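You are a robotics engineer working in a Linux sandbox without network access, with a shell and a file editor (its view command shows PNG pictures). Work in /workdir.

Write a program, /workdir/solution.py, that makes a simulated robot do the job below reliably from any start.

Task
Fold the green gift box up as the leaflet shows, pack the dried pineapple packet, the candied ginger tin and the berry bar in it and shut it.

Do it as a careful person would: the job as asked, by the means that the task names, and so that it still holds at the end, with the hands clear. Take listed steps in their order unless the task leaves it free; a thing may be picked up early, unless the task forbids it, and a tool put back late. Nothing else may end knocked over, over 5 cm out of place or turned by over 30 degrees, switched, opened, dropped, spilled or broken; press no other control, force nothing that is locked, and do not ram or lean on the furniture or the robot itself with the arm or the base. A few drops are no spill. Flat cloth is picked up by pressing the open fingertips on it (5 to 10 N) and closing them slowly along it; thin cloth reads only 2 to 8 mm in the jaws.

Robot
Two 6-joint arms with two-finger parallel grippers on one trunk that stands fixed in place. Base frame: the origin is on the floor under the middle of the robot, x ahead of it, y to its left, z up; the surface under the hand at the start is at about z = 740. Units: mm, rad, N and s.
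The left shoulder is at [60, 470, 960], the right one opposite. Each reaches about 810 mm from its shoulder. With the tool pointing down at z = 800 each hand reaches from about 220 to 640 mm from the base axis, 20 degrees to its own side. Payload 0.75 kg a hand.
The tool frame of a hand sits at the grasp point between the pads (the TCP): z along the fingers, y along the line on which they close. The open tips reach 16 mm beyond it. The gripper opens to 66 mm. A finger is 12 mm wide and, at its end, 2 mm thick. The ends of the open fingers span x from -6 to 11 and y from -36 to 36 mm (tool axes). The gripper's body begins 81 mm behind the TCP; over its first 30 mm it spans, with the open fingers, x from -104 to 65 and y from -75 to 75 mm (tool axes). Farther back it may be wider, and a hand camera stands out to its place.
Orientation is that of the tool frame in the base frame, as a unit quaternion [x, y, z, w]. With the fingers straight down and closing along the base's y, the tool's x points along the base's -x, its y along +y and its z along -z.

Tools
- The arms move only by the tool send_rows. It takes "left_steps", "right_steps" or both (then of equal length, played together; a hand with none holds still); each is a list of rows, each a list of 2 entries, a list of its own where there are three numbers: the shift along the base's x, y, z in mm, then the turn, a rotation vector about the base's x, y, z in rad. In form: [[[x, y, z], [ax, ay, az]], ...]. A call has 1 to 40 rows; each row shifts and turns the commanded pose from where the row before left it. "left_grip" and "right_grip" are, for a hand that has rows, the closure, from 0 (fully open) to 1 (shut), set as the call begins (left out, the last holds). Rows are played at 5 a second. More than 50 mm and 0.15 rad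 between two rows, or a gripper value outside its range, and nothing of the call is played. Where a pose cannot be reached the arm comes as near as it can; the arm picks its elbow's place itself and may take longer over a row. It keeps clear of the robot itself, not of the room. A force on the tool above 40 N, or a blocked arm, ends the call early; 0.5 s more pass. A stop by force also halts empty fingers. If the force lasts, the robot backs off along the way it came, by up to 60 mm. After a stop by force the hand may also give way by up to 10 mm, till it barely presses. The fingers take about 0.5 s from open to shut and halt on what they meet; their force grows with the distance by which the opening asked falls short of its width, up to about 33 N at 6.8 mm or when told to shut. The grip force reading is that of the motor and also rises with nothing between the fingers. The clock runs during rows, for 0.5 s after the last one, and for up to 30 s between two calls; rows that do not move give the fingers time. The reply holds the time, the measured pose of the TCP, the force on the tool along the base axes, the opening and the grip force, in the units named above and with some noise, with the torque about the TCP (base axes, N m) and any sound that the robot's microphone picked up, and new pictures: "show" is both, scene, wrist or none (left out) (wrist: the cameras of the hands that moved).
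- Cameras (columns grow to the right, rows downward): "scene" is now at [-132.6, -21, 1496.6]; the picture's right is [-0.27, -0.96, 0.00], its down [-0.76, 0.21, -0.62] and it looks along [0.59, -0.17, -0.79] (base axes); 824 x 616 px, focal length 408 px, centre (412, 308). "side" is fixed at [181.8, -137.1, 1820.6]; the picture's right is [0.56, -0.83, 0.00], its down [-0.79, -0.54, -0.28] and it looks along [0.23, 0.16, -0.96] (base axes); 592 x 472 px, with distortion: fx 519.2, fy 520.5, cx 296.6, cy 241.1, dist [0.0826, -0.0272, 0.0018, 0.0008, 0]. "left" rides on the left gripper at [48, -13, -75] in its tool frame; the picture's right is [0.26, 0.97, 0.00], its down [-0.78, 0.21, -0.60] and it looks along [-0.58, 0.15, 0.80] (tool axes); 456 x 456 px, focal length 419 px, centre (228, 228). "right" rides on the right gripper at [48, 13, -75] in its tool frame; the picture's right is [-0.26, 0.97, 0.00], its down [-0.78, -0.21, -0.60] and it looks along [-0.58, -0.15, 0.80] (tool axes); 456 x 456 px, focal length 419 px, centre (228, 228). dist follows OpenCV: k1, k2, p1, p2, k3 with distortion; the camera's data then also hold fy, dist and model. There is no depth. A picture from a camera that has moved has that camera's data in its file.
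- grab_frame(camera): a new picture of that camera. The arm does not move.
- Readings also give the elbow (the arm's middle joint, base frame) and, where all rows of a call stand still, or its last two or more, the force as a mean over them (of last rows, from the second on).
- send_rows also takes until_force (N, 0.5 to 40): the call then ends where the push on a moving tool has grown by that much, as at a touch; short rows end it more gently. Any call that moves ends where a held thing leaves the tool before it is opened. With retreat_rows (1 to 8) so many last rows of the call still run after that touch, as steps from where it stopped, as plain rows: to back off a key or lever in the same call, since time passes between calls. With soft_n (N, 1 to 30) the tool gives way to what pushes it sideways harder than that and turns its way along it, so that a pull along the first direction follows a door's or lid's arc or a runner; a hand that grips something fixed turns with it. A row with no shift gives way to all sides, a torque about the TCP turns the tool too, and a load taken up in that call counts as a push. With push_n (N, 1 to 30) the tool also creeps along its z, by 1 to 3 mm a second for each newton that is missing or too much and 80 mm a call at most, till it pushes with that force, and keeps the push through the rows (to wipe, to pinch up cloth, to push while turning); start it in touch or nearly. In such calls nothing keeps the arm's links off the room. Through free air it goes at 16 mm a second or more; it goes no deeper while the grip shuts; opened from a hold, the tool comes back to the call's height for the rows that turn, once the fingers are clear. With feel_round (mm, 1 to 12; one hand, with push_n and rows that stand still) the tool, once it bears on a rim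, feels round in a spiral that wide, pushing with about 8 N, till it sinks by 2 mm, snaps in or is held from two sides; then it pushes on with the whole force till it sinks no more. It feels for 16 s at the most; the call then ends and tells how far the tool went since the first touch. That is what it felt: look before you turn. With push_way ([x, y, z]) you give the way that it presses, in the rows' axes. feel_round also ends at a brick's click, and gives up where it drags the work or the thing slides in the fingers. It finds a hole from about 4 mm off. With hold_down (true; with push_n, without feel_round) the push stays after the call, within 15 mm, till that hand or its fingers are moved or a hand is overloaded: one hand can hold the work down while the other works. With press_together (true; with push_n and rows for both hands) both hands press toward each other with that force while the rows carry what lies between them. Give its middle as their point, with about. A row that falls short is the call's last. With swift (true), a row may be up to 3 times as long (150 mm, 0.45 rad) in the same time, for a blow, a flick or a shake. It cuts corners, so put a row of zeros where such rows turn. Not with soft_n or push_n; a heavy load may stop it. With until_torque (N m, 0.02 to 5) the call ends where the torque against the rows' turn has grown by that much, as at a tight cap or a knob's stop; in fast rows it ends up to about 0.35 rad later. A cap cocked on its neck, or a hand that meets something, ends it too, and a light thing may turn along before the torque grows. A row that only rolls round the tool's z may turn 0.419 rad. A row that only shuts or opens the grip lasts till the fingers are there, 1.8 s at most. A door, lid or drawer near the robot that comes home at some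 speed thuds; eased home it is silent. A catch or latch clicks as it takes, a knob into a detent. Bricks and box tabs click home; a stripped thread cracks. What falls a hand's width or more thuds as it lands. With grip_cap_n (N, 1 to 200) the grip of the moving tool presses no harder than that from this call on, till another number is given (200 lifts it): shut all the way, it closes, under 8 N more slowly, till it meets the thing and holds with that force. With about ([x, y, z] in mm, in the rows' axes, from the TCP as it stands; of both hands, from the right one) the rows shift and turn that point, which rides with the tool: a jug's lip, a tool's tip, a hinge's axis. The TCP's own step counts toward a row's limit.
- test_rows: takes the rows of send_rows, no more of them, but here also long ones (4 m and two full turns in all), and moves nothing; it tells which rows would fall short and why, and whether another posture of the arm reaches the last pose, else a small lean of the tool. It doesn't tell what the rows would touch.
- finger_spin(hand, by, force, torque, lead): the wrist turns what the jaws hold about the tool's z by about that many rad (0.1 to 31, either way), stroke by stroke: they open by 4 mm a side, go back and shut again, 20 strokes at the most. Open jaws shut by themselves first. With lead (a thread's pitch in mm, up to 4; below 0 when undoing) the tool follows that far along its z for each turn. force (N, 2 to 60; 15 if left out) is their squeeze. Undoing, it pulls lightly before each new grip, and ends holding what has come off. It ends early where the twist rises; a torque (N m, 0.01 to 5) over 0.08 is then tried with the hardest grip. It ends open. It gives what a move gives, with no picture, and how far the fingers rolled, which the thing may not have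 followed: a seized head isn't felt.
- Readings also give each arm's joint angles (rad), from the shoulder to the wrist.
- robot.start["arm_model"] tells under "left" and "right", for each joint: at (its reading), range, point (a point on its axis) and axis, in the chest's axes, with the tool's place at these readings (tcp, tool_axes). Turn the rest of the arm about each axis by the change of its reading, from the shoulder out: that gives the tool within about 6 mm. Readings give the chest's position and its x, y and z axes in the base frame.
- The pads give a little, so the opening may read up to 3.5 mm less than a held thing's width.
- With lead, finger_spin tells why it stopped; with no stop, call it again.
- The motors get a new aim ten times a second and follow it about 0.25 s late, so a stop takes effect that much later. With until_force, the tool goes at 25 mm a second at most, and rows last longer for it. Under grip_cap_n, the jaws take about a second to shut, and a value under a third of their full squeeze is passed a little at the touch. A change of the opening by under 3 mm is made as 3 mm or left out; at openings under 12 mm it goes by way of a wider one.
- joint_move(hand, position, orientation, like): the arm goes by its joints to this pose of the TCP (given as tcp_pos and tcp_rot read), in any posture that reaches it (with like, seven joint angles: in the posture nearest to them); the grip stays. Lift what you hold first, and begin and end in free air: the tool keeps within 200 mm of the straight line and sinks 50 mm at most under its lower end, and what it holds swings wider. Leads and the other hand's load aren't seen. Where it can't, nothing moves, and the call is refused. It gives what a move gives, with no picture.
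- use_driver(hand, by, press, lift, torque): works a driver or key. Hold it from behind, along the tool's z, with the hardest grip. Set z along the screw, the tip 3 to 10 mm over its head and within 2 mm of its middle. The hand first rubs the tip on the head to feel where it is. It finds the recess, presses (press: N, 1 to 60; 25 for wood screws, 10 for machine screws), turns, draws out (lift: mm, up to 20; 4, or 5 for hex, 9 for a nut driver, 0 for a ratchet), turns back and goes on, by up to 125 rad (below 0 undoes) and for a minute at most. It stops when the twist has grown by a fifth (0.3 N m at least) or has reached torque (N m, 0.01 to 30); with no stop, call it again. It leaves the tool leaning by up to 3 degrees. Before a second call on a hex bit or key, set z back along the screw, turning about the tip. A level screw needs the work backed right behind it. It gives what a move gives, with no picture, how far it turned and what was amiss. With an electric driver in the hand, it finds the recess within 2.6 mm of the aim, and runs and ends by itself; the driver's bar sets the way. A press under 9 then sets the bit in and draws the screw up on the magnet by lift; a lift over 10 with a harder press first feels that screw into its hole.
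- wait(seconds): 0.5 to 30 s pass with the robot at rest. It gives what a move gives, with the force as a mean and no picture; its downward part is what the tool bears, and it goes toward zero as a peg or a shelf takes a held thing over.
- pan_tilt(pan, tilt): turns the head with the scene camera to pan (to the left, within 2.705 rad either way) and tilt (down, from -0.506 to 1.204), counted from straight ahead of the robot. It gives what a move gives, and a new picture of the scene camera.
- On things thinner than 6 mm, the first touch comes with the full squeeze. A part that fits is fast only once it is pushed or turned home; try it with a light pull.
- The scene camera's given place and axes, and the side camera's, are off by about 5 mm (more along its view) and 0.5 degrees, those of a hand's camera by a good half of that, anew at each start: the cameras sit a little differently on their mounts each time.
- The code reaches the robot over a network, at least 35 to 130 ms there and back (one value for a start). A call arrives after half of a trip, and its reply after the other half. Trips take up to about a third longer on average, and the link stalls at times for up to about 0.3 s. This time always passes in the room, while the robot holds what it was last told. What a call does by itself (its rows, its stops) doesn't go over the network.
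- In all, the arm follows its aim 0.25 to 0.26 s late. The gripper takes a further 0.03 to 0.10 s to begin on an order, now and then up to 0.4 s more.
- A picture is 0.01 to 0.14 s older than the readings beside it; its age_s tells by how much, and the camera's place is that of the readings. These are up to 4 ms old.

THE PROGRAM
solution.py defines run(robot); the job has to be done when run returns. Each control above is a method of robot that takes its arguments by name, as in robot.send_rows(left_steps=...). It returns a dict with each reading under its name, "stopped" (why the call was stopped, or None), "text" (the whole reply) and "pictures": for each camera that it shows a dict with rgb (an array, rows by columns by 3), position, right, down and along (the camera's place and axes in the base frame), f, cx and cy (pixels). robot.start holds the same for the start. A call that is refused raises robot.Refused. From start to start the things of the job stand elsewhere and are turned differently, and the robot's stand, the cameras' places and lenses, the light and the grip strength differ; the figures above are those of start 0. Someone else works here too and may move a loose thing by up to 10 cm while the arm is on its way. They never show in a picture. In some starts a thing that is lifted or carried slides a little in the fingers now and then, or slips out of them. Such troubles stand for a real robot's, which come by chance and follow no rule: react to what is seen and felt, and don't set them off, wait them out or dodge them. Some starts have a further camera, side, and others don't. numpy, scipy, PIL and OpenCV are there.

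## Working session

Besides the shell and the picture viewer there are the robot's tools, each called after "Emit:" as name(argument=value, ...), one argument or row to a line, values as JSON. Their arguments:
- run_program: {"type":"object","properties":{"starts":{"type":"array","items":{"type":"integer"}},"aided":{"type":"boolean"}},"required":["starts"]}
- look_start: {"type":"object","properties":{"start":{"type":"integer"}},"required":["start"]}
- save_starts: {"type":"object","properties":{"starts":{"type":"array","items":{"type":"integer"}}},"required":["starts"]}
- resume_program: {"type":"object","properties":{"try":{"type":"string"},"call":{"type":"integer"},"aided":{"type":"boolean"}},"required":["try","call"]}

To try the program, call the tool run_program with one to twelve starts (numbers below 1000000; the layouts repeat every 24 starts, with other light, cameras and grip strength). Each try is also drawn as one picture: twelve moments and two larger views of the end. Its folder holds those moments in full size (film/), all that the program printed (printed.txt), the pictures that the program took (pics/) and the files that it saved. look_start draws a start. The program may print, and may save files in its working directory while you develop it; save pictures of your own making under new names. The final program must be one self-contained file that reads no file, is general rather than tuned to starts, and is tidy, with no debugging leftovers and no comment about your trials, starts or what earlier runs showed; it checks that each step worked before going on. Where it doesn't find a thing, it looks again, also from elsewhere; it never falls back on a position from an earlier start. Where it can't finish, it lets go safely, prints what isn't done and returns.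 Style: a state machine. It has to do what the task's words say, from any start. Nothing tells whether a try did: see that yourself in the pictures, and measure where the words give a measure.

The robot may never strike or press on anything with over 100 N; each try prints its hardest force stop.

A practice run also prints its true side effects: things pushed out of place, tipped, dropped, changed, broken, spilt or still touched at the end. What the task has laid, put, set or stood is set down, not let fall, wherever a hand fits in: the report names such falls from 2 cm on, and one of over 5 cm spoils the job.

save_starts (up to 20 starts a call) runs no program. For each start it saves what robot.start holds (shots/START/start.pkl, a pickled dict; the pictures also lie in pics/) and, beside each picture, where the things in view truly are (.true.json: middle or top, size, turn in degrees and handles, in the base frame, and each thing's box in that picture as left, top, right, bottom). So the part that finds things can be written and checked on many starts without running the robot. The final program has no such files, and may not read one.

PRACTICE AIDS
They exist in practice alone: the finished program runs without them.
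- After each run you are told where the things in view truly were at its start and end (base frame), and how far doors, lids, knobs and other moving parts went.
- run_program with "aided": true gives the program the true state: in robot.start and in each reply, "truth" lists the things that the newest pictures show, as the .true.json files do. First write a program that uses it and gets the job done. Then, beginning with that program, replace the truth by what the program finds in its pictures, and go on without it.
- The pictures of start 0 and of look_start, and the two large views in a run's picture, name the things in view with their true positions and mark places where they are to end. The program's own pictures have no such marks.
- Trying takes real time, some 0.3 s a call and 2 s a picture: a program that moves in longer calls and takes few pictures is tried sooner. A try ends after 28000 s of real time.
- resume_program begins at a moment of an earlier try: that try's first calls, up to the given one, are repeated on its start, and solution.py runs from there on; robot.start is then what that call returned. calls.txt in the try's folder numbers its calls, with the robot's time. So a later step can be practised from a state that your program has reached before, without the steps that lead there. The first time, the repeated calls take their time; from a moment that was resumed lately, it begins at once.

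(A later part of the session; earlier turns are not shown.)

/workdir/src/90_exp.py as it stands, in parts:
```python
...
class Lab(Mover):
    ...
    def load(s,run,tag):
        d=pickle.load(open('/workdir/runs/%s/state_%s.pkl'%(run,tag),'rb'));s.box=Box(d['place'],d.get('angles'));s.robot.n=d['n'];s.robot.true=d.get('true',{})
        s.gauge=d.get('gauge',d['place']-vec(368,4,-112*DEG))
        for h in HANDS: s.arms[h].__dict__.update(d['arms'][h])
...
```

```bash
cd /workdir; ls; ls src; wc -l src/*; cat mk.sh; cat last.sh; cat src/00_dev.py src/10_geom.py src/20_arm.py
```

```text
__pycache__
an1.py
an2.py
an3.py
an4.py
an5.py
an6.py
an7.py
an8.py
an9.py
dev
last.sh
lay.py
mk.sh
mont.py
mp.py
pics
runs
shots
solution.py
src
start0
t1.py
v
00_dev.py
10_geom.py
20_arm.py
30_flat.py
35_box.py
90_exp.py
    7 src/00_dev.py
   61 src/10_geom.py
  247 src/20_arm.py
  240 src/30_flat.py
   72 src/35_box.py
  119 src/90_exp.py
  746 total
#!/bin/bash
cd /workdir; cat src/[0-4]*.py src/90_exp.py src/95_work.py - > solution.py; python3 -m py_compile solution.py
#!/bin/bash
cd /workdir; D=${2:-$(ls -d runs/* | tail -1)}; echo $D; cut -c1-260 $D/out.txt
rm -f v/a.png; ls $D/s[0-9]*.png >/dev/null 2>&1 && python3 mp.py v/a.png 4 ${1:-0.8} 0 $D/s[0-9]*.png
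import pickle, sys, time, json
import numpy as np
np.set_printoptions(precision=2,suppress=True,linewidth=200)
_OUT=[None]
def trace(*a):
    if _OUT[0] is None: print(*a)
    else: print(*[round(float(x),2) if isinstance(x,(float,np.floating)) else x for x in a],file=_OUT[0],flush=True)
import numpy as np
import cv2
from scipy.ndimage import map_coordinates
from scipy.optimize import least_squares
from scipy.spatial import ConvexHull, cKDTree
from scipy.spatial.transform import Rotation

DEG = np.pi / 180
TABLE = 740.0
HANDS = ("left", "right")
DOWN = np.diag([-1.0, 1.0, -1.0])


class Failed(Exception):
    """A step of the job that cannot be completed."""


# ---------------------------------------------------------------- geometry

def vec(*values):
    return np.array(values, float)


def unit(v):
    v = np.asarray(v, float)
    return v / np.linalg.norm(v)


def rot(v):
    return cv2.Rodrigues(np.asarray(v, float))[0]


def rotvec(R):
    return Rotation.from_matrix(R).as_rotvec()


def rx(a):
    c, s = np.cos(a), np.sin(a)
    return np.array([[1, 0, 0], [0, c, -s], [0, s, c]])


def ry(a):
    c, s = np.cos(a), np.sin(a)
    return np.array([[c, 0, s], [0, 1, 0], [-s, 0, c]])


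def rz(a):
    c, s = np.cos(a), np.sin(a)
    return np.array([[c, -s, 0], [s, c, 0], [0, 0, 1]])


def wrap(a):
    return (a + np.pi) % (2 * np.pi) - np.pi


def tool_frame(along, closing):
    """Tool axes with the fingers along one direction and the jaws closing near another."""
    z = unit(along)
    y = unit(np.asarray(closing, float) - z * np.dot(closing, z))
    return np.column_stack([np.cross(y, z), y, z])


# ---------------------------------------------------------------- the arms

SHOULDER = {"left": vec(60, 470, 960), "right": vec(60, -470, 960)}
JOINT_LOW = vec(-3.05, -1.81, 0.035, -3.05, -1.83, -3.05)
JOINT_HIGH = vec(3.05, 1.221, 3.10, 3.05, 2.199, 3.05)
UPPER_ARM, FOREARM, HAND_LENGTH = vec(59.55, 0, 300), 300.0, 199.7
JOINT_STIFFNESS = vec(65, 300, 200, 17, 100, 10) * 1000  # N mm / rad
TIP = vec(2.8, 0, 16.2)  # middle of the finger ends in the tool frame
OPEN = 66.0


def forward(hand, q, joints=False):
    """Nominal tool pose; with joints, also a point on each joint axis and the axes."""
    R0 = rz(q[0])
    R1 = R0 @ ry(q[1])
    R2 = R1 @ ry(q[2])
    R3 = R2 @ rz(q[3])
    R = R3 @ ry(q[4]) @ rz(q[5])
    shoulder = SHOULDER[hand]
    elbow = shoulder + R1 @ UPPER_ARM
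    wrist = elbow + FOREARM * R2[:, 2]
    p = wrist + HAND_LENGTH * R[:, 2]
    if not joints:
        return p, R
    return (p, R, np.array([shoulder, shoulder, elbow, elbow, wrist, wrist]),
            np.array([[0, 0, 1], R0[:, 1], R0[:, 1], R2[:, 2], R3[:, 1], R[:, 2]]))


def inverse(hand, p, R):
    """Nominal joint angles with the elbow up, or None beyond the arm's reach."""
    w = p - HAND_LENGTH * R[:, 2] - SHOULDER[hand]
    upper, crank = np.linalg.norm(UPPER_ARM), np.arctan2(UPPER_ARM[0], UPPER_ARM[2])
    c = (w @ w - upper ** 2 - FOREARM ** 2) / (2 * upper * FOREARM)
    if abs(c) > 1:
        return None
    bend = np.arccos(c)
    q0 = np.arctan2(w[1], w[0])
    q1 = np.arctan2(np.hypot(w[0], w[1]), w[2]) - np.arctan2(FOREARM * np.sin(bend), upper + FOREARM * c) - crank
    M = (rz(q0) @ ry(q1 + bend + crank)).T @ R
    return vec(q0, q1, bend + crank, np.arctan2(M[1, 2], M[0, 2]),
               np.arccos(np.clip(M[2, 2], -1, 1)), np.arctan2(M[2, 1], -M[2, 0]))


def jacobian(hand, q):
    p, _, points, axes = forward(hand, q, True)
    return np.cross(axes, p - points).T


def finger_corners(gap, side):
    """Corners of one wedge-shaped finger in the tool frame."""
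    corners = [(x, y, 16.3) for x in (-2.2, 7.9) for y in (0.1, 1.75)]
    corners += [(x, y, -40) for x in (-20.7, 19.1) for y in (5.2, 26.8)]
    return (np.array(corners) + (0, gap / 2, 0)) * (1, side, 1)


def picture_pose(picture):
    axes = np.column_stack([picture["right"], picture["down"], picture["along"]])
    return np.array(picture["position"], float), Rotation.from_matrix(axes).as_matrix()


class Arm:
    """One arm: its calibration, its latest reading and the slack of its joints."""

    # joint zeros (rad), base shift (mm), base tilt (rad), camera shift (mm), camera turn (rad)
    ERROR_SIZE = np.r_[vec(2, 1, 1, 4, 1.5, 2) * DEG, 9, 9, 1.5, 0.4 * DEG, 0.4 * DEG, 3, 3, 3, [0.8 * DEG] * 3]

    def __init__(self, name, start):
        self.name = name
        self.side = 1 if name == "left" else -1
        self.error = np.zeros(17)
        self.read(start)
        p, R = forward(name, self.q)
        c, C = picture_pose(start["pictures"][name])
        self.camera_at, self.camera_axes = R.T @ (c - p), R.T @ C
        self.command = self.q.copy()   # joint angles of the commanded pose
        self.goal = self.q.copy()      # where that command is meant to bring the joints
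        self.way = np.ones(6)          # the way each joint last turned
        self.trim = np.zeros(6)

    def read(self, reply):
        p = np.array(reply[self.name + "_tcp_pos"], float)
        q = inverse(self.name, p, Rotation.from_quat(reply[self.name + "_tcp_rot"]).as_matrix())
        if q is None:
            flip = np.where([1, 0, 0, 1, 0, 1], -self.side, 1)
            q = np.array(reply[self.name + "_joint angles"])[[0, 1, 3, 4, 5, 6]] * flip
        self.q = q
        self.gap = reply[self.name + "_finger_gap"]
        self.force = np.array(reply[self.name + "_ft_force"], float)

    def pose(self, q=None, error=None):
        """True pose of the tool at the given joint readings."""
        e = self.error if error is None else error
        p, R = forward(self.name, (self.q if q is None else q) + e[:6])
        tilt = rot((e[9], e[10], 0))
        return SHOULDER[self.name] + tilt @ (p - SHOULDER[self.name]) + e[6:9], tilt @ R

    def tip(self, q=None):
        p, R = self.pose(q)
        return p + R @ TIP

    def camera_in_tool(self, error=None):
        e = self.error if error is None else error
        return self.camera_at + e[11:14], self.camera_axes @ rot(e[14:17])

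    def camera(self, picture, error=None):
        """True pose of the hand camera when it took the picture."""
        c, C = picture_pose(picture)
        R = C @ self.camera_axes.T
        q = inverse(self.name, c - R @ self.camera_at, R)
        p, R = self.pose(q, error)
        at, axes = self.camera_in_tool(error)
        return p + R @ at, R @ axes

    def solve(self, p, R, margin=0.045):
        """Joint readings at which the tool truly has this pose, or None."""
        e = self.error
        tilt = rot((e[9], e[10], 0))
        q = inverse(self.name, SHOULDER[self.name] + tilt.T @ (p - e[6:9] - SHOULDER[self.name]), tilt.T @ R)
        if q is None:
            return None
        q = q - e[:6]
        upper = JOINT_HIGH - margin * vec(1, 0.2, 1, 1, 1, 1)
        if np.any(q < JOINT_LOW + margin) or np.any(q > upper) or q[2] < 0.33 or q[4] < 0.2:
            return None
        return q

    def pushing(self, q, force):
        """Joint goal with which the fingertips, held at q, push with this force."""
        _, R, points, axes = forward(self.name, q, True)
        return q + np.cross(axes, points[4] + R @ (TIP + (0, 0, HAND_LENGTH)) - points) @ force / JOINT_STIFFNESS

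    def slack(self, q):
        """Middle and half width of the band of commands that leave the joints at q."""
        _, R, points, axes = forward(self.name, q, True)
        masses = ((0.8, 0.3 * points[1] + 0.7 * points[2]), (0.73, 0.4 * points[2] + 0.6 * points[4]),
                  (0.77, points[4] + 108 * R[:, 2] - 17 * R[:, 0]))
        shoulder, elbow = (abs(sum(m * np.cross(at - points[j], (0, 0, -0.00981)) @ axes[j]
                                   for m, at in masses[j - 1:])) for j in (1, 2))
        return (vec(0, -0.145 * shoulder, -0.14 * elbow, 0, 0, 0) * DEG,
                vec(0.08, 0.103 * shoulder, 0.11 * elbow, 0.14, 0.16, 0.12) * DEG)

    def aim(self, q, compensate=True):
        """The command that takes the joints from the last goal on to q."""
        moving = abs(q - self.goal) > 0.02 * DEG
        self.way = np.where(moving, np.sign(q - self.goal), self.way)
        self.goal = np.where(moving, q, self.goal)
        middle, half = self.slack(q)
        return q + middle + self.trim + (self.way * half if compensate else 0)


class Mover:
    """Moves both arms along true poses and keeps their readings."""

    def __init__(self, robot):
        self.robot = robot
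        self.arms = {name: Arm(name, robot.start) for name in HANDS}
        self.reply = robot.start
        self.heard = []

    def note(self, reply):
        self.reply = reply
        for arm in self.arms.values():
            arm.read(reply)
        return reply

    def synchronise(self, name):
        """Give the arm an absolute command, so that relative rows start from a known one."""
        arm = self.arms[name]
        p, R = forward(name, arm.q)
        self.note(self.robot.joint_move(hand=name, position=p.tolist(),
                                        orientation=Rotation.from_matrix(R).as_quat().tolist()))
        arm.command, arm.goal = inverse(name, p, R), arm.q.copy()

    def line(self, name, poses, step=25.0, turn=0.1):
        """Joint goals along straight lines through the poses."""
        arm = self.arms[name]
        p0, R0 = arm.pose(arm.goal)
        goals = []
        for p, R in poses:
            w = rotvec(R @ R0.T)
            n = int(np.ceil(max(np.linalg.norm(p - p0) / step, np.linalg.norm(w) / turn, 1e-6)))
            goals += [arm.solve(p0 + (p - p0) * t, rot(w * t) @ R0) for t in np.arange(1, n + 1) / n]
            p0, R0 = p, R
        if any(q is None for q in goals) or abs(np.diff([arm.goal] + goals, axis=0)).max() > 1:
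            raise Failed(f"the {name} arm cannot follow a way to {np.round(poses[-1][0])}")
        return goals

    def swing(self, name, q):
        """Joint goals straight to q in joint space."""
        q0 = self.arms[name].goal
        n = int(np.ceil(max(abs((q - q0) / vec(0.05, 0.05, 0.06, 0.12, 0.1, 0.13))))) + 1
        return [q0 + (q - q0) * t for t in np.arange(1, n + 1) / n]

    def play(self, goals, gaps=None, rest=1, compensate=True, **options):
        """Run lists of joint goals, one per hand, side by side."""
        count = max(len(g) for g in goals.values())
        commands = {}
        for name, own in goals.items():
            arm = self.arms[name]
            commands[name] = [arm.command] + [arm.aim(q, compensate) for q in own]
            commands[name] += [commands[name][-1]] * (count - len(own))
        self.send(commands, gaps, rest, **options)

    def send(self, commands, gaps=None, rest=1, **options):
        """Turn lists of joint commands into rows and send them."""
        rows = {name: [] for name in commands}
        poses = {name: [forward(name, q) for q in own] for name, own in commands.items()}
        for k in range(1, len(next(iter(poses.values())))):
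            moves = {name: (own[k][0] - own[k - 1][0], rotvec(own[k][1] @ own[k - 1][1].T))
                     for name, own in poses.items()}
            n = 1 + int(max(max(np.linalg.norm(d) / 48, np.linalg.norm(w) / 0.145) for d, w in moves.values()))
            for name, (d, w) in moves.items():
                rows[name] += [[(d / n).tolist(), (w / n).tolist()]] * n
        for name in rows:
            rows[name] += [[[0, 0, 0], [0, 0, 0]]] * rest
            self.arms[name].command = commands[name][-1]
        for first in range(0, len(next(iter(rows.values()))), 40):
            call = {name + "_steps": own[first:first + 40] for name, own in rows.items()}
            for name, gap in (gaps or {}).items():
                call[name + "_grip"] = float(np.clip(1 - gap / OPEN, 0, 1))
            reply = self.note(self.robot.send_rows(**call, **options))
            if reply["stopped"]:
                raise Failed(f"a move was stopped: {reply['stopped']}")

    def go(self, name, *poses, gap=None, step=25.0, turn=0.1, **options):
        self.play({name: self.line(name, poses, step, turn)}, None if gap is None else {name: gap}, **options)

    def grip(self, name, gap, rest=4, **options):
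        self.send({name: [self.arms[name].command]}, {name: gap}, rest, **options)

    def settle(self, name, tolerance=0.7, tries=5):
        """In free air, trim the command until the fingertips truly are at the goal."""
        arm = self.arms[name]
        for _ in range(tries):
            if np.linalg.norm(arm.tip() - arm.tip(arm.goal)) < tolerance:
                break
            miss = arm.goal - arm.q
            miss[abs(miss) * np.maximum(np.linalg.norm(jacobian(name, arm.q), axis=0), 60) < 0.25] = 0
            way = np.where(miss == 0, arm.way, np.sign(miss))
            arm.trim += miss * np.where(way == arm.way, 1, 0.5)
            arm.way = way
            self.send({name: [arm.command, arm.aim(arm.goal)]})

    def picture(self, camera):
        return self.robot.grab_frame(camera=camera)["pictures"][camera]
```

```bash
cd /workdir; cat src/30_flat.py src/35_box.py src/90_exp.py
```

```text
# ---------------------------------------------------------------- the flat blank

CARD = 1.5
# Right half of the blank's outline. Box frame: origin under the middle of the floor, y toward the lid.
HALF_OUTLINE = np.array([
    (0, -90.2), (3.9, -91.1), (5.9, -92), (9.3, -95.4), (11.2, -101), (83.5, -101), (84.8, -99.5), (105.4, -98),
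    (130.3, -83.6), (130.2, -57.4), (125.1, -52), (135.4, -51.9), (136.7, -48.9), (189, -45.8), (189, 45.8),
    (136.7, 48.9), (135.4, 51.9), (125.1, 52), (130.2, 57.4), (130.2, 83.5), (105.4, 97.9), (84.8, 99.5),
    (77.1, 101.8), (90.6, 107.1), (100.6, 115.8), (111.2, 130.4), (119.2, 145.2), (119.2, 181.2), (78.5, 195.5),
    (77.1, 199.9), (73.4, 201.1), (73.2, 224.3), (71.4, 231.8), (66.9, 238.4), (60.6, 242.9), (52.9, 245), (0, 245)])
OUTLINE = np.vstack([HALF_OUTLINE, (HALF_OUTLINE * (-1, 1))[-2:0:-1]])


def along_polygon(corners, step):
    """Evenly spread points on a counter-clockwise polygon, and the outward normals there."""
    points, normals = [], []
    for a, b in zip(corners, np.roll(corners, -1, axis=0)):
        n = max(1, int(np.linalg.norm(b - a) / step))
        points.append(a + np.outer((np.arange(n) + 0.5) / n, b - a))
        normals.append(np.tile(unit((b[1] - a[1], a[0] - b[0])), (n, 1)))
    return np.vstack(points), np.vstack(normals)


RIM, RIM_NORMALS = along_polygon(OUTLINE, 0.5)
RIM_TREE = cKDTree(RIM)


class View:
    """A picture with the pose of the camera that took it."""

    def __init__(self, picture, pose=None):
        self.picture = picture
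        self.at, self.axes = pose or picture_pose(picture)
        self.f, self.centre = picture["f"], vec(picture["cx"], picture["cy"]) - 0.5
        self.image = cv2.GaussianBlur(picture["rgb"].astype(np.float32), (0, 0), 0.8)
        red, green = self.image[..., 0], self.image[..., 1]
        self.greenness = (green - red) / (green + red + 20)

    def project(self, points):
        local = (np.asarray(points, float) - self.at) @ self.axes
        return local[..., :2] / np.maximum(local[..., 2:], 1) * self.f + self.centre

    def rays(self, pixels):
        return np.column_stack([(pixels - self.centre) / self.f, np.ones(len(pixels))])

    def on_level(self, pixels, z, pose=None):
        """Where the pixels' rays meet the level z, and their depths there."""
        at, axes = pose or (self.at, self.axes)
        rays = self.rays(pixels) @ axes.T
        depth = (z - at[2]) / np.minimum(rays[:, 2], -1e-3)
        return at[:2] + rays[:, :2] * depth[:, None], depth

    def from_above(self, image, corner, size, scale, z):
        """The image on the level z, as a map whose rows run along y and whose columns run along x."""
        x, y = np.meshgrid(corner[0] + scale * np.arange(size[0]), corner[1] + scale * np.arange(size[1]))
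        pixels = self.project(np.dstack([x, y, np.full(x.shape, z)])).astype(np.float32)
        return cv2.remap(image, pixels[..., 0], pixels[..., 1], cv2.INTER_LINEAR)

    def card_mask(self):
        mask = (self.greenness > 0.08) & (self.image[..., 1] > 1.12 * self.image[..., 2])
        return cv2.morphologyEx(mask.astype(np.uint8), cv2.MORPH_OPEN, np.ones((3, 3)))

    def wood_mask(self):
        mask = (self.greenness < -0.04) & (self.image[..., 0] > 1.3 * self.image[..., 2]) & (self.image[..., 0] > 55)
        return cv2.morphologyEx(mask.astype(np.uint8), cv2.MORPH_OPEN, np.ones((3, 3)))

    def card_border(self):
        """Sub-pixel points where green card meets the wooden table."""
        contours = [c[:, 0] for c in cv2.findContours(self.card_mask(), cv2.RETR_EXTERNAL, cv2.CHAIN_APPROX_NONE)[0]
                    if len(c) > 60]
        if not contours:
            return np.zeros((0, 2))
        u, v = np.vstack(contours).T
        height, width = self.greenness.shape
        keep = cv2.dilate(self.wood_mask(), np.ones((9, 9)))[v, u] > 0
        keep &= (u > 3) & (v > 3) & (u < width - 4) & (v < height - 4)
        u, v = u[keep], v[keep]
        normals = -np.column_stack([cv2.Sobel(self.greenness, -1, 1, 0, ksize=5)[v, u],
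                                    cv2.Sobel(self.greenness, -1, 0, 1, ksize=5)[v, u]])
        normals /= np.linalg.norm(normals, axis=1, keepdims=True) + 1e-9
        pixels, shifts = np.column_stack([u, v]), np.arange(-4, 4.01, 0.25)
        profile = sample(self.image[..., 1] - self.image[..., 0], pixels[:, None] + normals[:, None] * shifts[:, None])
        profile, good = profile - (profile[:, :1] + profile[:, -1:]) / 2, (profile[:, 0] > 5) & (profile[:, -1] < -5)
        k, i = np.argmax(profile < 0, axis=1).clip(1), np.arange(len(pixels))
        shift = shifts[k - 1] + 0.25 * profile[i, k - 1] / (profile[i, k - 1] - profile[i, k] + 1e-9)
        return (pixels + normals * shift.clip(-4, 4)[:, None])[good]


def sample(image, pixels):
    return map_coordinates(image, [pixels[..., 1], pixels[..., 0]], order=1, mode="nearest")


def to_local(points, place):
    """Table points in the frame that a place (x, y, yaw) sets."""
    return (points - place[:2]) @ rz(place[2])[:2, :2]


def to_table(points, place):
    return np.asarray(points) @ rz(place[2])[:2, :2].T + place[:2]


def fit_outline(seen, start, prior, scales):
    """Match border points to the blank's outline. seen(x) gives them in the box frame, with their pixel weights."""
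    x = np.array(start, float)
    for scale in scales:
        near = RIM_TREE.query(seen(x)[0])[1]

        def misses(y):
            points, weight = seen(y)
            return np.r_[((points - RIM[near]) * RIM_NORMALS[near]).sum(1) * weight, prior(y) * min(scale, 1)]

        x = least_squares(misses, x, loss="cauchy", f_scale=scale, max_nfev=6, x_scale="jac").x
    points, weight = seen(x)
    return x, RIM_TREE.query(points)[0] * weight


def find_blank(view):
    """Place (x, y, yaw) of the flat blank in a scene picture, or None."""
    corner, size, scale = vec(0, -750), (200, 310), 4.0
    card, wood = (view.from_above(mask.astype(np.float32), corner, size, scale, TABLE)
                  for mask in (view.card_mask(), view.wood_mask()))
    evidence, best = cv2.copyMakeBorder(card - wood, 70, 70, 70, 70, cv2.BORDER_CONSTANT), (0, None)
    for yaw in np.arange(0, 360, 3) * DEG:
        shape = np.zeros((141, 141), np.float32)
        cv2.fillPoly(shape, [np.int32(np.round(to_table(OUTLINE, vec(0, 0, yaw)) / scale + 70))], 1)
        _, score, _, where = cv2.minMaxLoc(cv2.matchTemplate(evidence, shape / shape.sum(), cv2.TM_CCORR))
        if score > best[0]:
            best = score, np.r_[corner + scale * np.array(where), yaw]
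    if best[0] < 0.55:
        return None
    points, depth = view.on_level(view.card_border(), TABLE + CARD)
    near = RIM_TREE.query(to_local(points, best[1]))[0] < 20
    if near.sum() < 150:
        return None
    place, misses = fit_outline(lambda x: (to_local(points[near], x), view.f / depth[near]), best[1],
                                lambda x: x[:0], (4, 3, 2, 1, 1))
    return np.r_[place[:2], wrap(place[2])] if np.mean(misses < 2.5) > 0.7 else None


def shifted(pose, x):
    """A camera pose moved by x[:3] and turned by x[3:]."""
    return pose[0] + x[:3], rot(x[3:]) @ pose[1]


def locate_camera(view, border, place, size):
    """True camera pose from the blank's border, and the border points that agree with it."""
    def seen(x):
        points, depth = view.on_level(border, TABLE + CARD, shifted((view.at, view.axes), x))
        return to_local(points, place), view.f / depth.clip(100)

    x, misses = fit_outline(seen, np.zeros(6), lambda x: x / size, (50, 30, 20, 15, 10, 7, 5, 3, 2, 1, 1))
    return shifted((view.at, view.axes), x), misses < 1.5


def finger_edges(arm, image, gap):
    """Points on the fingers' silhouettes in a brightness image: for each, its finger, its edge and its pixel."""
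    f, centre = image["f"], vec(image["cx"], image["cy"]) - 0.5
    at, axes = arm.camera_in_tool()
    found = []
    for side in (-1, 1):
        local = (finger_corners(gap, side) - at) @ axes
        pixels = local[:, :2] / local[:, 2:] * f + centre
        hull = ConvexHull(pixels).vertices
        for a, b in zip(hull, np.roll(hull, -1)):
            length = np.linalg.norm(pixels[b] - pixels[a])
            if min(a, b) > 3 or length < 20:
                continue
            way = (pixels[b] - pixels[a]) / length
            normal = vec(way[1], -way[0])
            along = np.arange(7, length - 7, 2.0) if max(a, b) < 4 else np.arange(12, 130, 4.0)
            line = pixels[a] + np.outer(along, way) if a < 4 else pixels[b] - np.outer(along, way)
            line = line[(line.min(1) > 12) & (line.max(1) < 2 * centre[0] - 12)]
            found.append((side, a, b, line, normal))
    return found


def finger_points(arm, views, gap):
    """Silhouette points of the open fingers, from pictures with changing backgrounds."""
    brightness = np.mean([view.image[..., 1] for view in views], axis=0)
    change = cv2.GaussianBlur(np.log(brightness + 10), (0, 0), 0.5)
    found = []
    edges = finger_edges(arm, views[0].picture, gap)
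    for side in (-1, 1):
        own = [edge for edge in edges if edge[0] == side]
        line = np.vstack([edge[3] for edge in own])
        normal = np.vstack([np.tile(edge[4], (len(edge[3]), 1)) for edge in own])
        grid = np.mgrid[-30:31, -30:31].reshape(2, -1).T[:, None]
        step = sample(change, line + 3 * normal + grid) - sample(change, line - 3 * normal + grid)
        offset = grid[np.argmax(np.minimum(step, 0.5).mean(1))]
        shifts = np.arange(-6, 6.01, 0.25)
        for _, a, b, line, normal in own:
            slope = np.gradient(sample(brightness, (line + offset)[:, None] + np.outer(shifts, normal)), axis=1)
            weight = np.maximum(slope - 0.5 * slope.max(1, keepdims=True), 0) + 1e-9
            found.append((side, a, b, line + offset + np.outer(weight @ shifts / weight.sum(1), normal)))
    return found


def finger_misses(arm, error, points, view, gap):
    at, axes = arm.camera_in_tool(error)
    misses = []
    for side, a, b, pixels in points:
        local = (finger_corners(gap, side)[[a, b]] - at) @ axes
        ends = local[:, :2] / local[:, 2:] * view.f + view.centre
        way = unit(ends[1] - ends[0])
        misses.append((pixels - ends[0]) @ vec(way[1], -way[0]))
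    return np.concatenate(misses)


def calibrate(arm, pictures, place):
    """Fit an arm's errors to pictures of the flat blank and of its own fingers. Tells whether they agree."""
    views = [View(picture, arm.camera(picture)) for picture in pictures]
    fingers = finger_points(arm, views, arm.gap)
    shots = []
    for view in views:
        border = view.card_border()
        border = border[::max(1, len(border) // 250)]
        if len(border) < 80:
            continue
        pose, good = locate_camera(view, border, place, np.r_[[12] * 3, [4 * DEG] * 3])
        if good.mean() > 0.7:
            border = border[good][::2]
            near = RIM_TREE.query(to_local(view.on_level(border, TABLE + CARD, pose)[0], place))[1]
            shots.append((view, border, near))
    if len(shots) < 5:
        return False

    def misses(x):
        error, out = x * arm.ERROR_SIZE, []
        for view, border, near in shots:
            points, depth = view.on_level(border, TABLE + CARD, arm.camera(view.picture, error))
            out.append(((to_local(points, place) - RIM[near]) * RIM_NORMALS[near]).sum(1) * view.f / depth)
        return np.r_[np.concatenate(out), finger_misses(arm, error, fingers, views[0], arm.gap), x]

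    x = least_squares(misses, arm.error / arm.ERROR_SIZE, loss="soft_l1", f_scale=3, max_nfev=12).x
    fit = least_squares(misses, x, loss="cauchy", max_nfev=12)
    arm.error = fit.x * arm.ERROR_SIZE
    trace("calib", arm.name, len(shots), np.median(abs(fit.fun)), np.mean(abs(fit.fun) < 1.5), np.median(abs(finger_misses(arm, arm.error, fingers, views[0], arm.gap))), fit.x)
    return np.mean(abs(fit.fun) < 1.5) > 0.85


# ---------------------------------------------------------------- the box as hinged panels

def mirrored(half):
    return np.vstack([half, (np.array(half) * (-1, 1))[::-1]])


def make_panels():
    """For each panel: its parent, a point on its crease, the way from the crease to its free edge, its outline."""
    front = [(0.1, -90.2), (5.9, -92), (9.3, -95.4), (11.2, -101), (83.5, -101), (83.5, -50.6)]
    tuck = [(73.3, 200.7), (73.2, 224.3), (71.4, 231.8), (66.9, 238.4), (60.6, 242.9), (52.9, 245)]
    ear = np.array([(83, 52), (125.1, 52), (130.2, 57.4), (130.2, 83.5), (105.4, 98), (83, 99.6)])
    wing = [(76.5, 101.6), (90.6, 107.1), (100.6, 115.8), (111.2, 130.4), (119.2, 145.2), (119.2, 181.2), (76.5, 196.2)]
    panels = {"floor": (None, (0, 0), (0, 1), mirrored([(85.2, -50.6), (85.2, 50.6)])),
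              "front": ("floor", (0, -50.6), (0, -1), mirrored(front)),
              "back": ("floor", (0, 50.6), (0, 1), mirrored([(83.5, 50.6), (83.5, 101.4)])),
              "lid": ("back", (0, 101.4), (0, 1), mirrored([(77, 101.4), (77, 200.7)])),
              "tuck": ("lid", (0, 200.7), (0, 1), mirrored(tuck))}
    for side, s in (("left", -1), ("right", 1)):
        for name, parent, x, outline in (
                ("front ear", "front", 83, ear * (1, -1)), ("back ear", "back", 83, ear), ("wing", "lid", 76.5, wing),
                ("outer", "floor", 85.2, [(85.2, -52), (135.8, -52), (135.8, 52), (85.2, 52)]),
                ("top", side + " outer", 135.8, [(135.8, -49), (140.9, -48.7), (140.9, 48.7), (135.8, 49)]),
                ("inner", side + " top", 140.9, [(140.9, -48.7), (189, -45.8), (189, 45.8), (140.9, 48.7)])):
            panels[f"{side} {name}"] = (parent, (s * x, 0), (s, 0), np.array(outline) * (s, 1))
    return panels


PANELS = make_panels()
CREASES = [name for name in PANELS if name != "floor"]


class Box:
    """The box's place (x, y, yaw) on the table and the angles of its creases."""

    def __init__(self, place, angles=None):
        self.place = np.array(place, float)
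        self.angles = {name: 0.0 for name in PANELS} | (angles or {})

    def bent(self, changes):
        return Box(self.place, self.angles | changes)

    def frame(self, panel="floor"):
        """Turn and shift that take a panel's points from the flat blank to where they are now."""
        parent, crease, outward, _ = PANELS[panel]
        if parent is None:
            return rz(self.place[2]), np.r_[self.place[:2], TABLE + CARD / 2]
        R, p = self.frame(parent)
        fold, pivot = rot(vec(outward[1], -outward[0], 0) * self.angles[panel]), vec(*crease, 0)
        return R @ fold, p + R @ (pivot - fold @ pivot)

    def point(self, x, y, z=0.0, panel="floor"):
        """Base-frame place of a point of a panel; z counts from the middle of the card toward its inner face."""
        R, p = self.frame(panel)
        return p + R @ vec(x, y, z)

    def way(self, x, y, z=0.0, panel="floor"):
        return self.frame(panel)[0] @ vec(x, y, z)

    def local(self, point):
        R, p = self.frame()
        return (point - p) @ R

    def outline(self, panel):
        R, p = self.frame(panel)
        return p + PANELS[panel][3] @ R[:, :2].T

    def tool(self, azimuth, elevation, roll=0):
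        """Tool axes for a hand that leans toward an azimuth of the box; all in degrees.

        At roll 0 the jaws close level and the side of the hand with the long bracket is uppermost."""
        return rz(self.place[2] + azimuth * DEG) @ ry((270 - elevation) * DEG) @ rz(np.pi + roll * DEG)


# ---- experiment helpers
TRUE={'front wall':'front','back wall':'back','lid':'lid','tuck flap':'tuck'}
SHORT={'front':'F','back':'B','lid':'Lid','tuck':'Tk'}
for s_ in HANDS:
    for a_,b_,c_ in (('front ear','front ear','FE'),('back ear','back ear','BE'),('outer wall','outer','O'),('wall top','top','T'),('inner wall','inner','I'),('lid wing','wing','W')):
        TRUE[s_+' '+a_]=s_+' '+b_;SHORT[s_+' '+b_]=s_[0]+c_
def truth_text(r):
    out=[]
    for t in r.get('truth',[]):
        n=t['name']
        if n=='green gift box': out.append('~%d,%d,%d/%d/%d'%(*t['centre'],t['yaw'],t['tilt']))
        elif n.startswith('green') and 'now' in t and abs(t['now'])>1.5: out.append('%s=%.0f'%(SHORT[TRUE[n[15:]]],t['now']))
    return ' '.join(sorted(out))
class Spy:
    def __init__(s,robot): s.robot=robot; s.start=robot.start; s.Refused=robot.Refused; s.n=0; s.last=robot.start; s.keys=set(robot.start)|{'left_mean force','right_mean force'}; s.true={}
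    def __getattr__(s,name):
        f=getattr(s.robot,name)
        def call(**k):
            r=f(**k); s.last=r; s.n+=1
            for t in r.get('truth',[]): s.true[t['name']]=t
            for line in r['text'].split('\n'):
                if line.split(':')[0] not in s.keys and 'joints allow' not in line and name!='grab_frame': trace('   TEXT',s.n,line[:200])
            return r
        return call
def cloud(lo,hi,step=9):
    g=np.stack(np.meshgrid(*[np.linspace(a,b,max(2,int((b-a)/step)+1)) for a,b in zip(lo,hi)]),-1).reshape(-1,3)
    return g[((g==lo)|(g==hi)).any(1)]
def hand_cloud(name,gap):
    y=-13 if name=='left' else 13
    P=[cloud(vec(*a),vec(*b)) for a,b in (((-35,-75,-111),(25,75,-81)),((-28,-32,-215),(28,32,-111)),((-104,-23,-128),(-35,23,-81)),((25,y-17,-111),(65,y+17,-78)))]
    F=[]
    for sd in(-1,1):
        c=finger_corners(gap,sd);F+=[c[:4]+(c[4:]-c[:4])*t for t in np.linspace(0,1.7,14)]
    return np.vstack(P),np.vstack(F)
def arm_cloud(a,q,gap=None):
    p,R=a.pose(q);body,fing=hand_cloud(a.name,a.gap if gap is None else gap);_,_,pts,ax=forward(a.name,q,True)
    ring=np.array([np.cos(t)*ax[2]+np.sin(t)*np.cross(ax[2],ax[3]) for t in np.arange(8)*np.pi/4])*33
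    fore=np.vstack([pts[2]+(pts[4]-pts[2])*t+ring+a.error[6:9] for t in np.linspace(0,1.08,16)])
    return np.vstack([body@R.T+p,fore]),fing@R.T+p
def box_cloud(box):
    P=[];N=[]
    for n,(_,_,_,o) in PANELS.items():
        g=np.mgrid[o[:,0].min():o[:,0].max():6,o[:,1].min():o[:,1].max():6].reshape(2,-1).T
        g=np.vstack([[x for x in g if cv2.pointPolygonTest(np.float32(o),tuple(x),False)>=0] or o,along_polygon(o,4)[0]]);R,p=box.frame(n);P.append(p+g@R[:,:2].T);N+=[n]*len(g)
    return np.vstack(P),N
class Lab(Mover):
    def __init__(s,robot):
        _OUT[0]=open('out.txt','w'); super().__init__(Spy(robot)); s.k=0; s.box=None; s.shots=[]; s.gauge=None; s.watch=True
    def play(s,goals,gaps=None,*a,**k):
        if s.watch and s.box is not None:
            worst={}
            for i in range(max(len(g) for g in goals.values())):
                q={h:goals[h][min(i,len(goals[h])-1)] if h in goals else s.arms[h].q for h in HANDS}
                C={h:arm_cloud(s.arms[h],q[h],(gaps or {}).get(h)) for h in HANDS}
                v={'hands':cKDTree(np.vstack(C['left'])).query(np.vstack(C['right']),distance_upper_bound=60)[0].min()}
                for h in goals:
                    b=C[h][0];v[h+' table']=b[:,2].min()-TABLE+5;b=np.vstack(C[h])-s.arms[h].error[6:9];v[h+' platform']=np.maximum(b[:,0]-175,b[:,2]-852).min()+10
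                for n,x in v.items(): worst[n]=min(worst.get(n,1e9),x)
            w={n:round(x) for n,x in worst.items() if x<20}
            if w: trace('   NEAR',s.robot.n+1,w)
        super().play(goals,gaps,*a,**k)
    def park(s,name):
        a=s.arms[name]; p,R=a.pose()
        if p[2]<930: s.go(name,(vec(p[0],p[1],930)-30*R[:,2]*vec(1,1,0),R))
        s.play({name:s.swing(name,a.solve(vec(270,400*a.side,1030),DOWN))})
    def head(s,x,y):
        s.note(s.robot.pan_tilt(pan=float(np.arctan2(y,x+150)),tilt=float(np.arctan2(750,np.hypot(x+140,y)))))
        return s.reply['pictures']['scene']
    def calib(s,name,place):
        a=s.arms[name];rng=np.random.default_rng(3);pics=[];at,axes=a.camera_in_tool()
        for yaw,lean in ((-1.1,0.0),(-.6,.6),(0,0.1),(.5,.6),(1.1,0.1),(.7,.4),(0,.7),(-.6,.2)):
            for _ in range(300):
                R=rot(np.r_[rng.normal(0,.15,2)+vec(-lean*a.side,0),0])@rz(yaw+rng.normal(0,.1))@DOWN
                tg=np.r_[to_table(rng.uniform(-1,1,2)*(90,50),place),TABLE]
                p=tg-(R@axes)[:,2]*rng.uniform(240,400)-R@at;q=a.solve(p,R,.1)
                if q is not None and p[2]>860 and 240<p[0]<520 and (R@axes)[2,2]<-.6: break
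            else: continue
            s.play({name:s.swing(name,q)},{name:OPEN},rest=2,show='wrist');pics.append(s.reply['pictures'][name])
        return calibrate(a,pics,place)
    def true_place(s):
        t=s.robot.true['green gift box'];return vec(t['centre'][0],t['centre'][1],t['yaw']*DEG)
    def setup(s):
        for h in HANDS: s.park(h); s.synchronise(h)
        place=find_blank(View(s.head(400,-100)));trace('place',place,truth_text(s.reply));s.gauge=place-s.true_place()
        for h in HANDS: s.calib(h,place); s.park(h)
        s.box=Box(place)
    def cheat(s):
        for c in ('scene','side'): s.robot.grab_frame(camera=c)
        s.box=Box(s.true_place()+s.gauge,{TRUE[n[15:]]:t['now']*DEG for n,t in s.robot.true.items() if n.startswith('green') and 'now' in t})
        trace('CHEAT',s.box.place[:2],round(s.box.place[2]/DEG),' '.join('%s=%.0f'%(SHORT[n],s.box.angles[n]/DEG) for n in CREASES if abs(s.box.angles[n])>1.5*DEG))
        return s.box
    def B(s,p): return np.round(s.box.local(p)+(0,0,CARD/2),1)
    def st(s,name,tag=''):
        a=s.arms[name];trace(tag,name[0],s.B(a.tip(a.goal)),'is',s.B(a.tip()),'F',np.round(rz(-s.box.place[2])@a.force),'n',s.robot.n,truth_text(s.reply))
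    def snap(s,tag,cams=('scene','side')):
        for c in cams:
            r=s.robot.grab_frame(camera=c);p=r['pictures'][c];im=p['rgb'][...,::-1]
            s.shots.append(dict(tag=tag,cam=c,pic=p,truth=r.get('truth'),true=dict(s.robot.true),q={h:a.q.copy() for h,a in s.arms.items()},gap={h:a.gap for h,a in s.arms.items()},place=s.box.place.copy(),gauge=s.gauge))
            if c in('scene','side'):
                u,v=np.int32(View(p).project(s.box.point(0,30,30)));im=cv2.copyMakeBorder(im,200,200,200,200,0)[v+200-114:v+200+114,u+200-114:u+200+114];im=cv2.resize(im,None,fx=2,fy=2,interpolation=cv2.INTER_CUBIC)
            im=cv2.convertScaleAbs(im,alpha=1.35);cv2.imwrite('s%02d_%s.png'%(s.k,tag),im);s.k+=1
    def keep(s,tag):
        pickle.dump(dict(arms={h:dict(a.__dict__) for h,a in s.arms.items()},place=s.box.place,angles=s.box.angles,n=s.robot.n,gauge=s.gauge,true=s.robot.true),open('state_%s.pkl'%tag,'wb'));trace('KEEP',tag,'call',s.robot.n)
    def load(s,run,tag):
        d=pickle.load(open('/workdir/runs/%s/state_%s.pkl'%(run,tag),'rb'));s.box=Box(d['place'],d.get('angles'));s.robot.n=d['n'];s.robot.true=d.get('true',{})
        s.gauge=d.get('gauge',d['place']-vec(368,4,-112*DEG))
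        for h in HANDS: s.arms[h].__dict__.update(d['arms'][h])
def run(robot):
    if 'left' not in robot.start.get('pictures',{}) or 'right' not in robot.start['pictures']:
        st=pickle.load(open('/workdir/shots/12/start.pkl','rb'));robot.start.update({k:v for k,v in st.items() if k not in robot.start or k=='pictures'})
    s=Work(robot)
    try: exp(s)
    except Exception:
        import traceback; trace(traceback.format_exc()[-700:])
        try: s.snap('fail')
        except Exception: pass
    pickle.dump(dict(shots=s.shots,arms={h:dict(a.__dict__) for h,a in s.arms.items()}),open('shots.pkl','wb'))
```

View /workdir/start0/pics/000_scene.png

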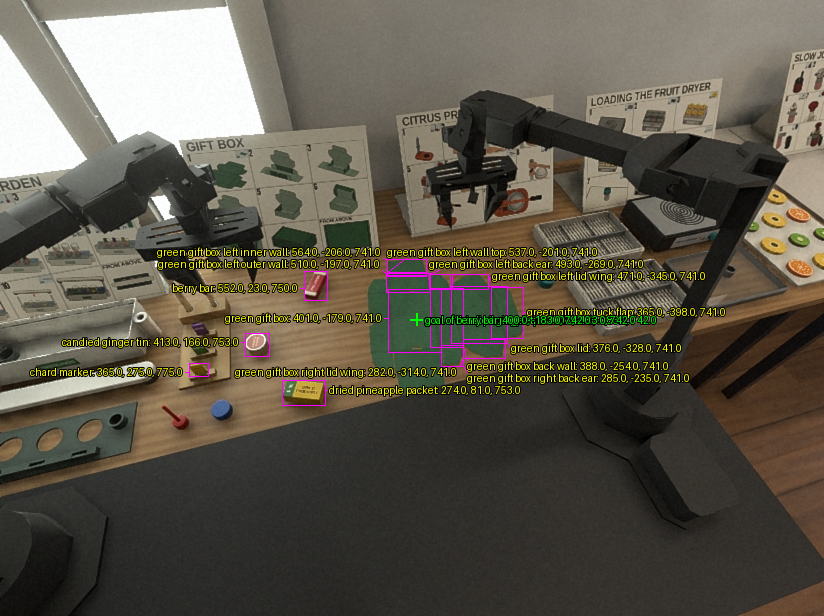

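```bash
cd /workdir; python3 lay.py; ls v dev; python3 - <<'E'
import json
t=json.load(open('shots/12/pics/000_scene.true.json'))
for x in (t if isinstance(t,list) else t['things']): print(json.dumps(x)[:260])
E
```

```text
dev:
base.py
base0.py
flat.py
half.json
kin.py

v:
b.png
fits.pkl
m0.png
m1.png
m2.png
mosaic.npy
pts.npy
{"name": "green gift box", "centre": [368.0, 4.0, 741.0], "size": [171.0, 102.0, 2.0], "yaw": -112.0, "tilt": 0, "foot_top_z": [740.0, 742.0], "box": [470, 293, 542, 355]}
{"name": "dried pineapple packet", "centre": [271.0, 241.0, 753.0], "size": [36.0, 74.0, 26.0], "yaw": 171.0, "tilt": 0, "foot_top_z": [740.0, 766.0], "box": [399, 297, 428, 324]}
{"name": "green gift box inside", "top": [371.0, 3.0, 742.0], "size": [132.0, 76.0], "yaw": -112.0}
{"name": "candied ginger tin", "centre": [461.0, 250.0, 753.0], "size": [44.0, 44.0, 26.0], "yaw": 5.0, "tilt": 0, "foot_top_z": [740.0, 766.0], "box": [433, 255, 448, 271]}
{"name": "berry bar", "centre": [565.0, 259.0, 750.0], "size": [30.0, 76.0, 20.0], "yaw": 122.0, "tilt": 0, "foot_top_z": [740.0, 760.0], "box": [445, 231, 458, 252]}
{"name": "lamp post", "centre": [531.0, 348.0, 835.0], "size": [14.0, 14.0, 170.0], "yaw": -90.0, "tilt": 0, "foot_top_z": [750.0, 920.0], "box": [420, 193, 427, 234]}
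{"name": "lamp post", "centre": [531.0, 402.0, 835.0], "size": [14.0, 14.0, 170.0], "yaw": -90.0, "tilt": 0, "foot_top_z": [750.0, 920.0], "box": [405, 187, 410, 228]}
{"name": "green gift box right outer wall", "centre": [326.0, -99.0, 741.0], "moves": "turns", "axis": [-0.93, 0.37, 0.0], "pivot": [336.0, -76.0, 741.0], "now": -0.0, "shut_open": [90.0, 0.0], "box": [518, 333, 558, 369]}
{"name": "kale marker", "centre": [415.0, 375.0, 775.0], "size": [24.0, 3.0, 46.0], "yaw": -90.0, "tilt": 0, "foot_top_z": [752.0, 798.0], "box": [393, 247, 401, 258]}
{"name": "basil marker", "centre": [465.0, 375.0, 775.0], "size": [24.0, 3.0, 46.0], "yaw": -90.0, "tilt": 0, "foot_top_z": [752.0, 798.0], "box": [401, 236, 408, 247]}
{"name": "green gift box right wall top", "centre": [316.0, -124.0, 741.0], "moves": "turns", "axis": [-0.93, 0.37, 0.0], "pivot": [317.0, -122.0, 741.0], "now": -0.0, "shut_open": [90.0, 0.0], "box": [534, 346, 559, 370]}
{"name": "green gift box back wall", "centre": [438.0, -24.0, 741.0], "moves": "turns", "axis": [-0.37, -0.93, 0.0], "pivot": [415.0, -15.0, 741.0], "now": -0.0, "shut_open": [90.0, 0.0], "box": [496, 284, 553, 332]}
{"name": "green gift box right back ear", "centre": [398.0, -121.0, 741.0], "handles": [[388.0, -136.0, 741.0]], "moves": "turns", "axis": [-0.93, 0.37, 0.0], "pivot": [408.0, -102.0, 741.0], "now": 0.0, "shut_open": [90.0, 0.0], "box": [542, 322, 563, 343]}
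{"name": "green gift box front wall", "centre": [297.0, 32.0, 741.0], "moves": "turns", "axis": [0.37, 0.93, 0.0], "pivot": [320.0, 23.0, 741.0], "now": 0.0, "shut_open": [90.0, 0.0], "box": [458, 312, 517, 366]}
{"name": "green gift box right front ear", "centre": [259.0, -66.0, 741.0], "handles": [[257.0, -84.0, 741.0]], "moves": "turns", "axis": [-0.93, 0.37, 0.0], "pivot": [266.0, -45.0, 741.0], "now": -0.0, "shut_open": [90.0, 0.0], "box": [505, 355, 530, 375]}
{"name": "chard marker", "centre": [365.0, 375.0, 775.0], "size": [24.0, 3.0, 46.0], "yaw": -90.0, "tilt": 0, "foot_top_z": [752.0, 798.0], "box": [384, 258, 392, 269]}
```

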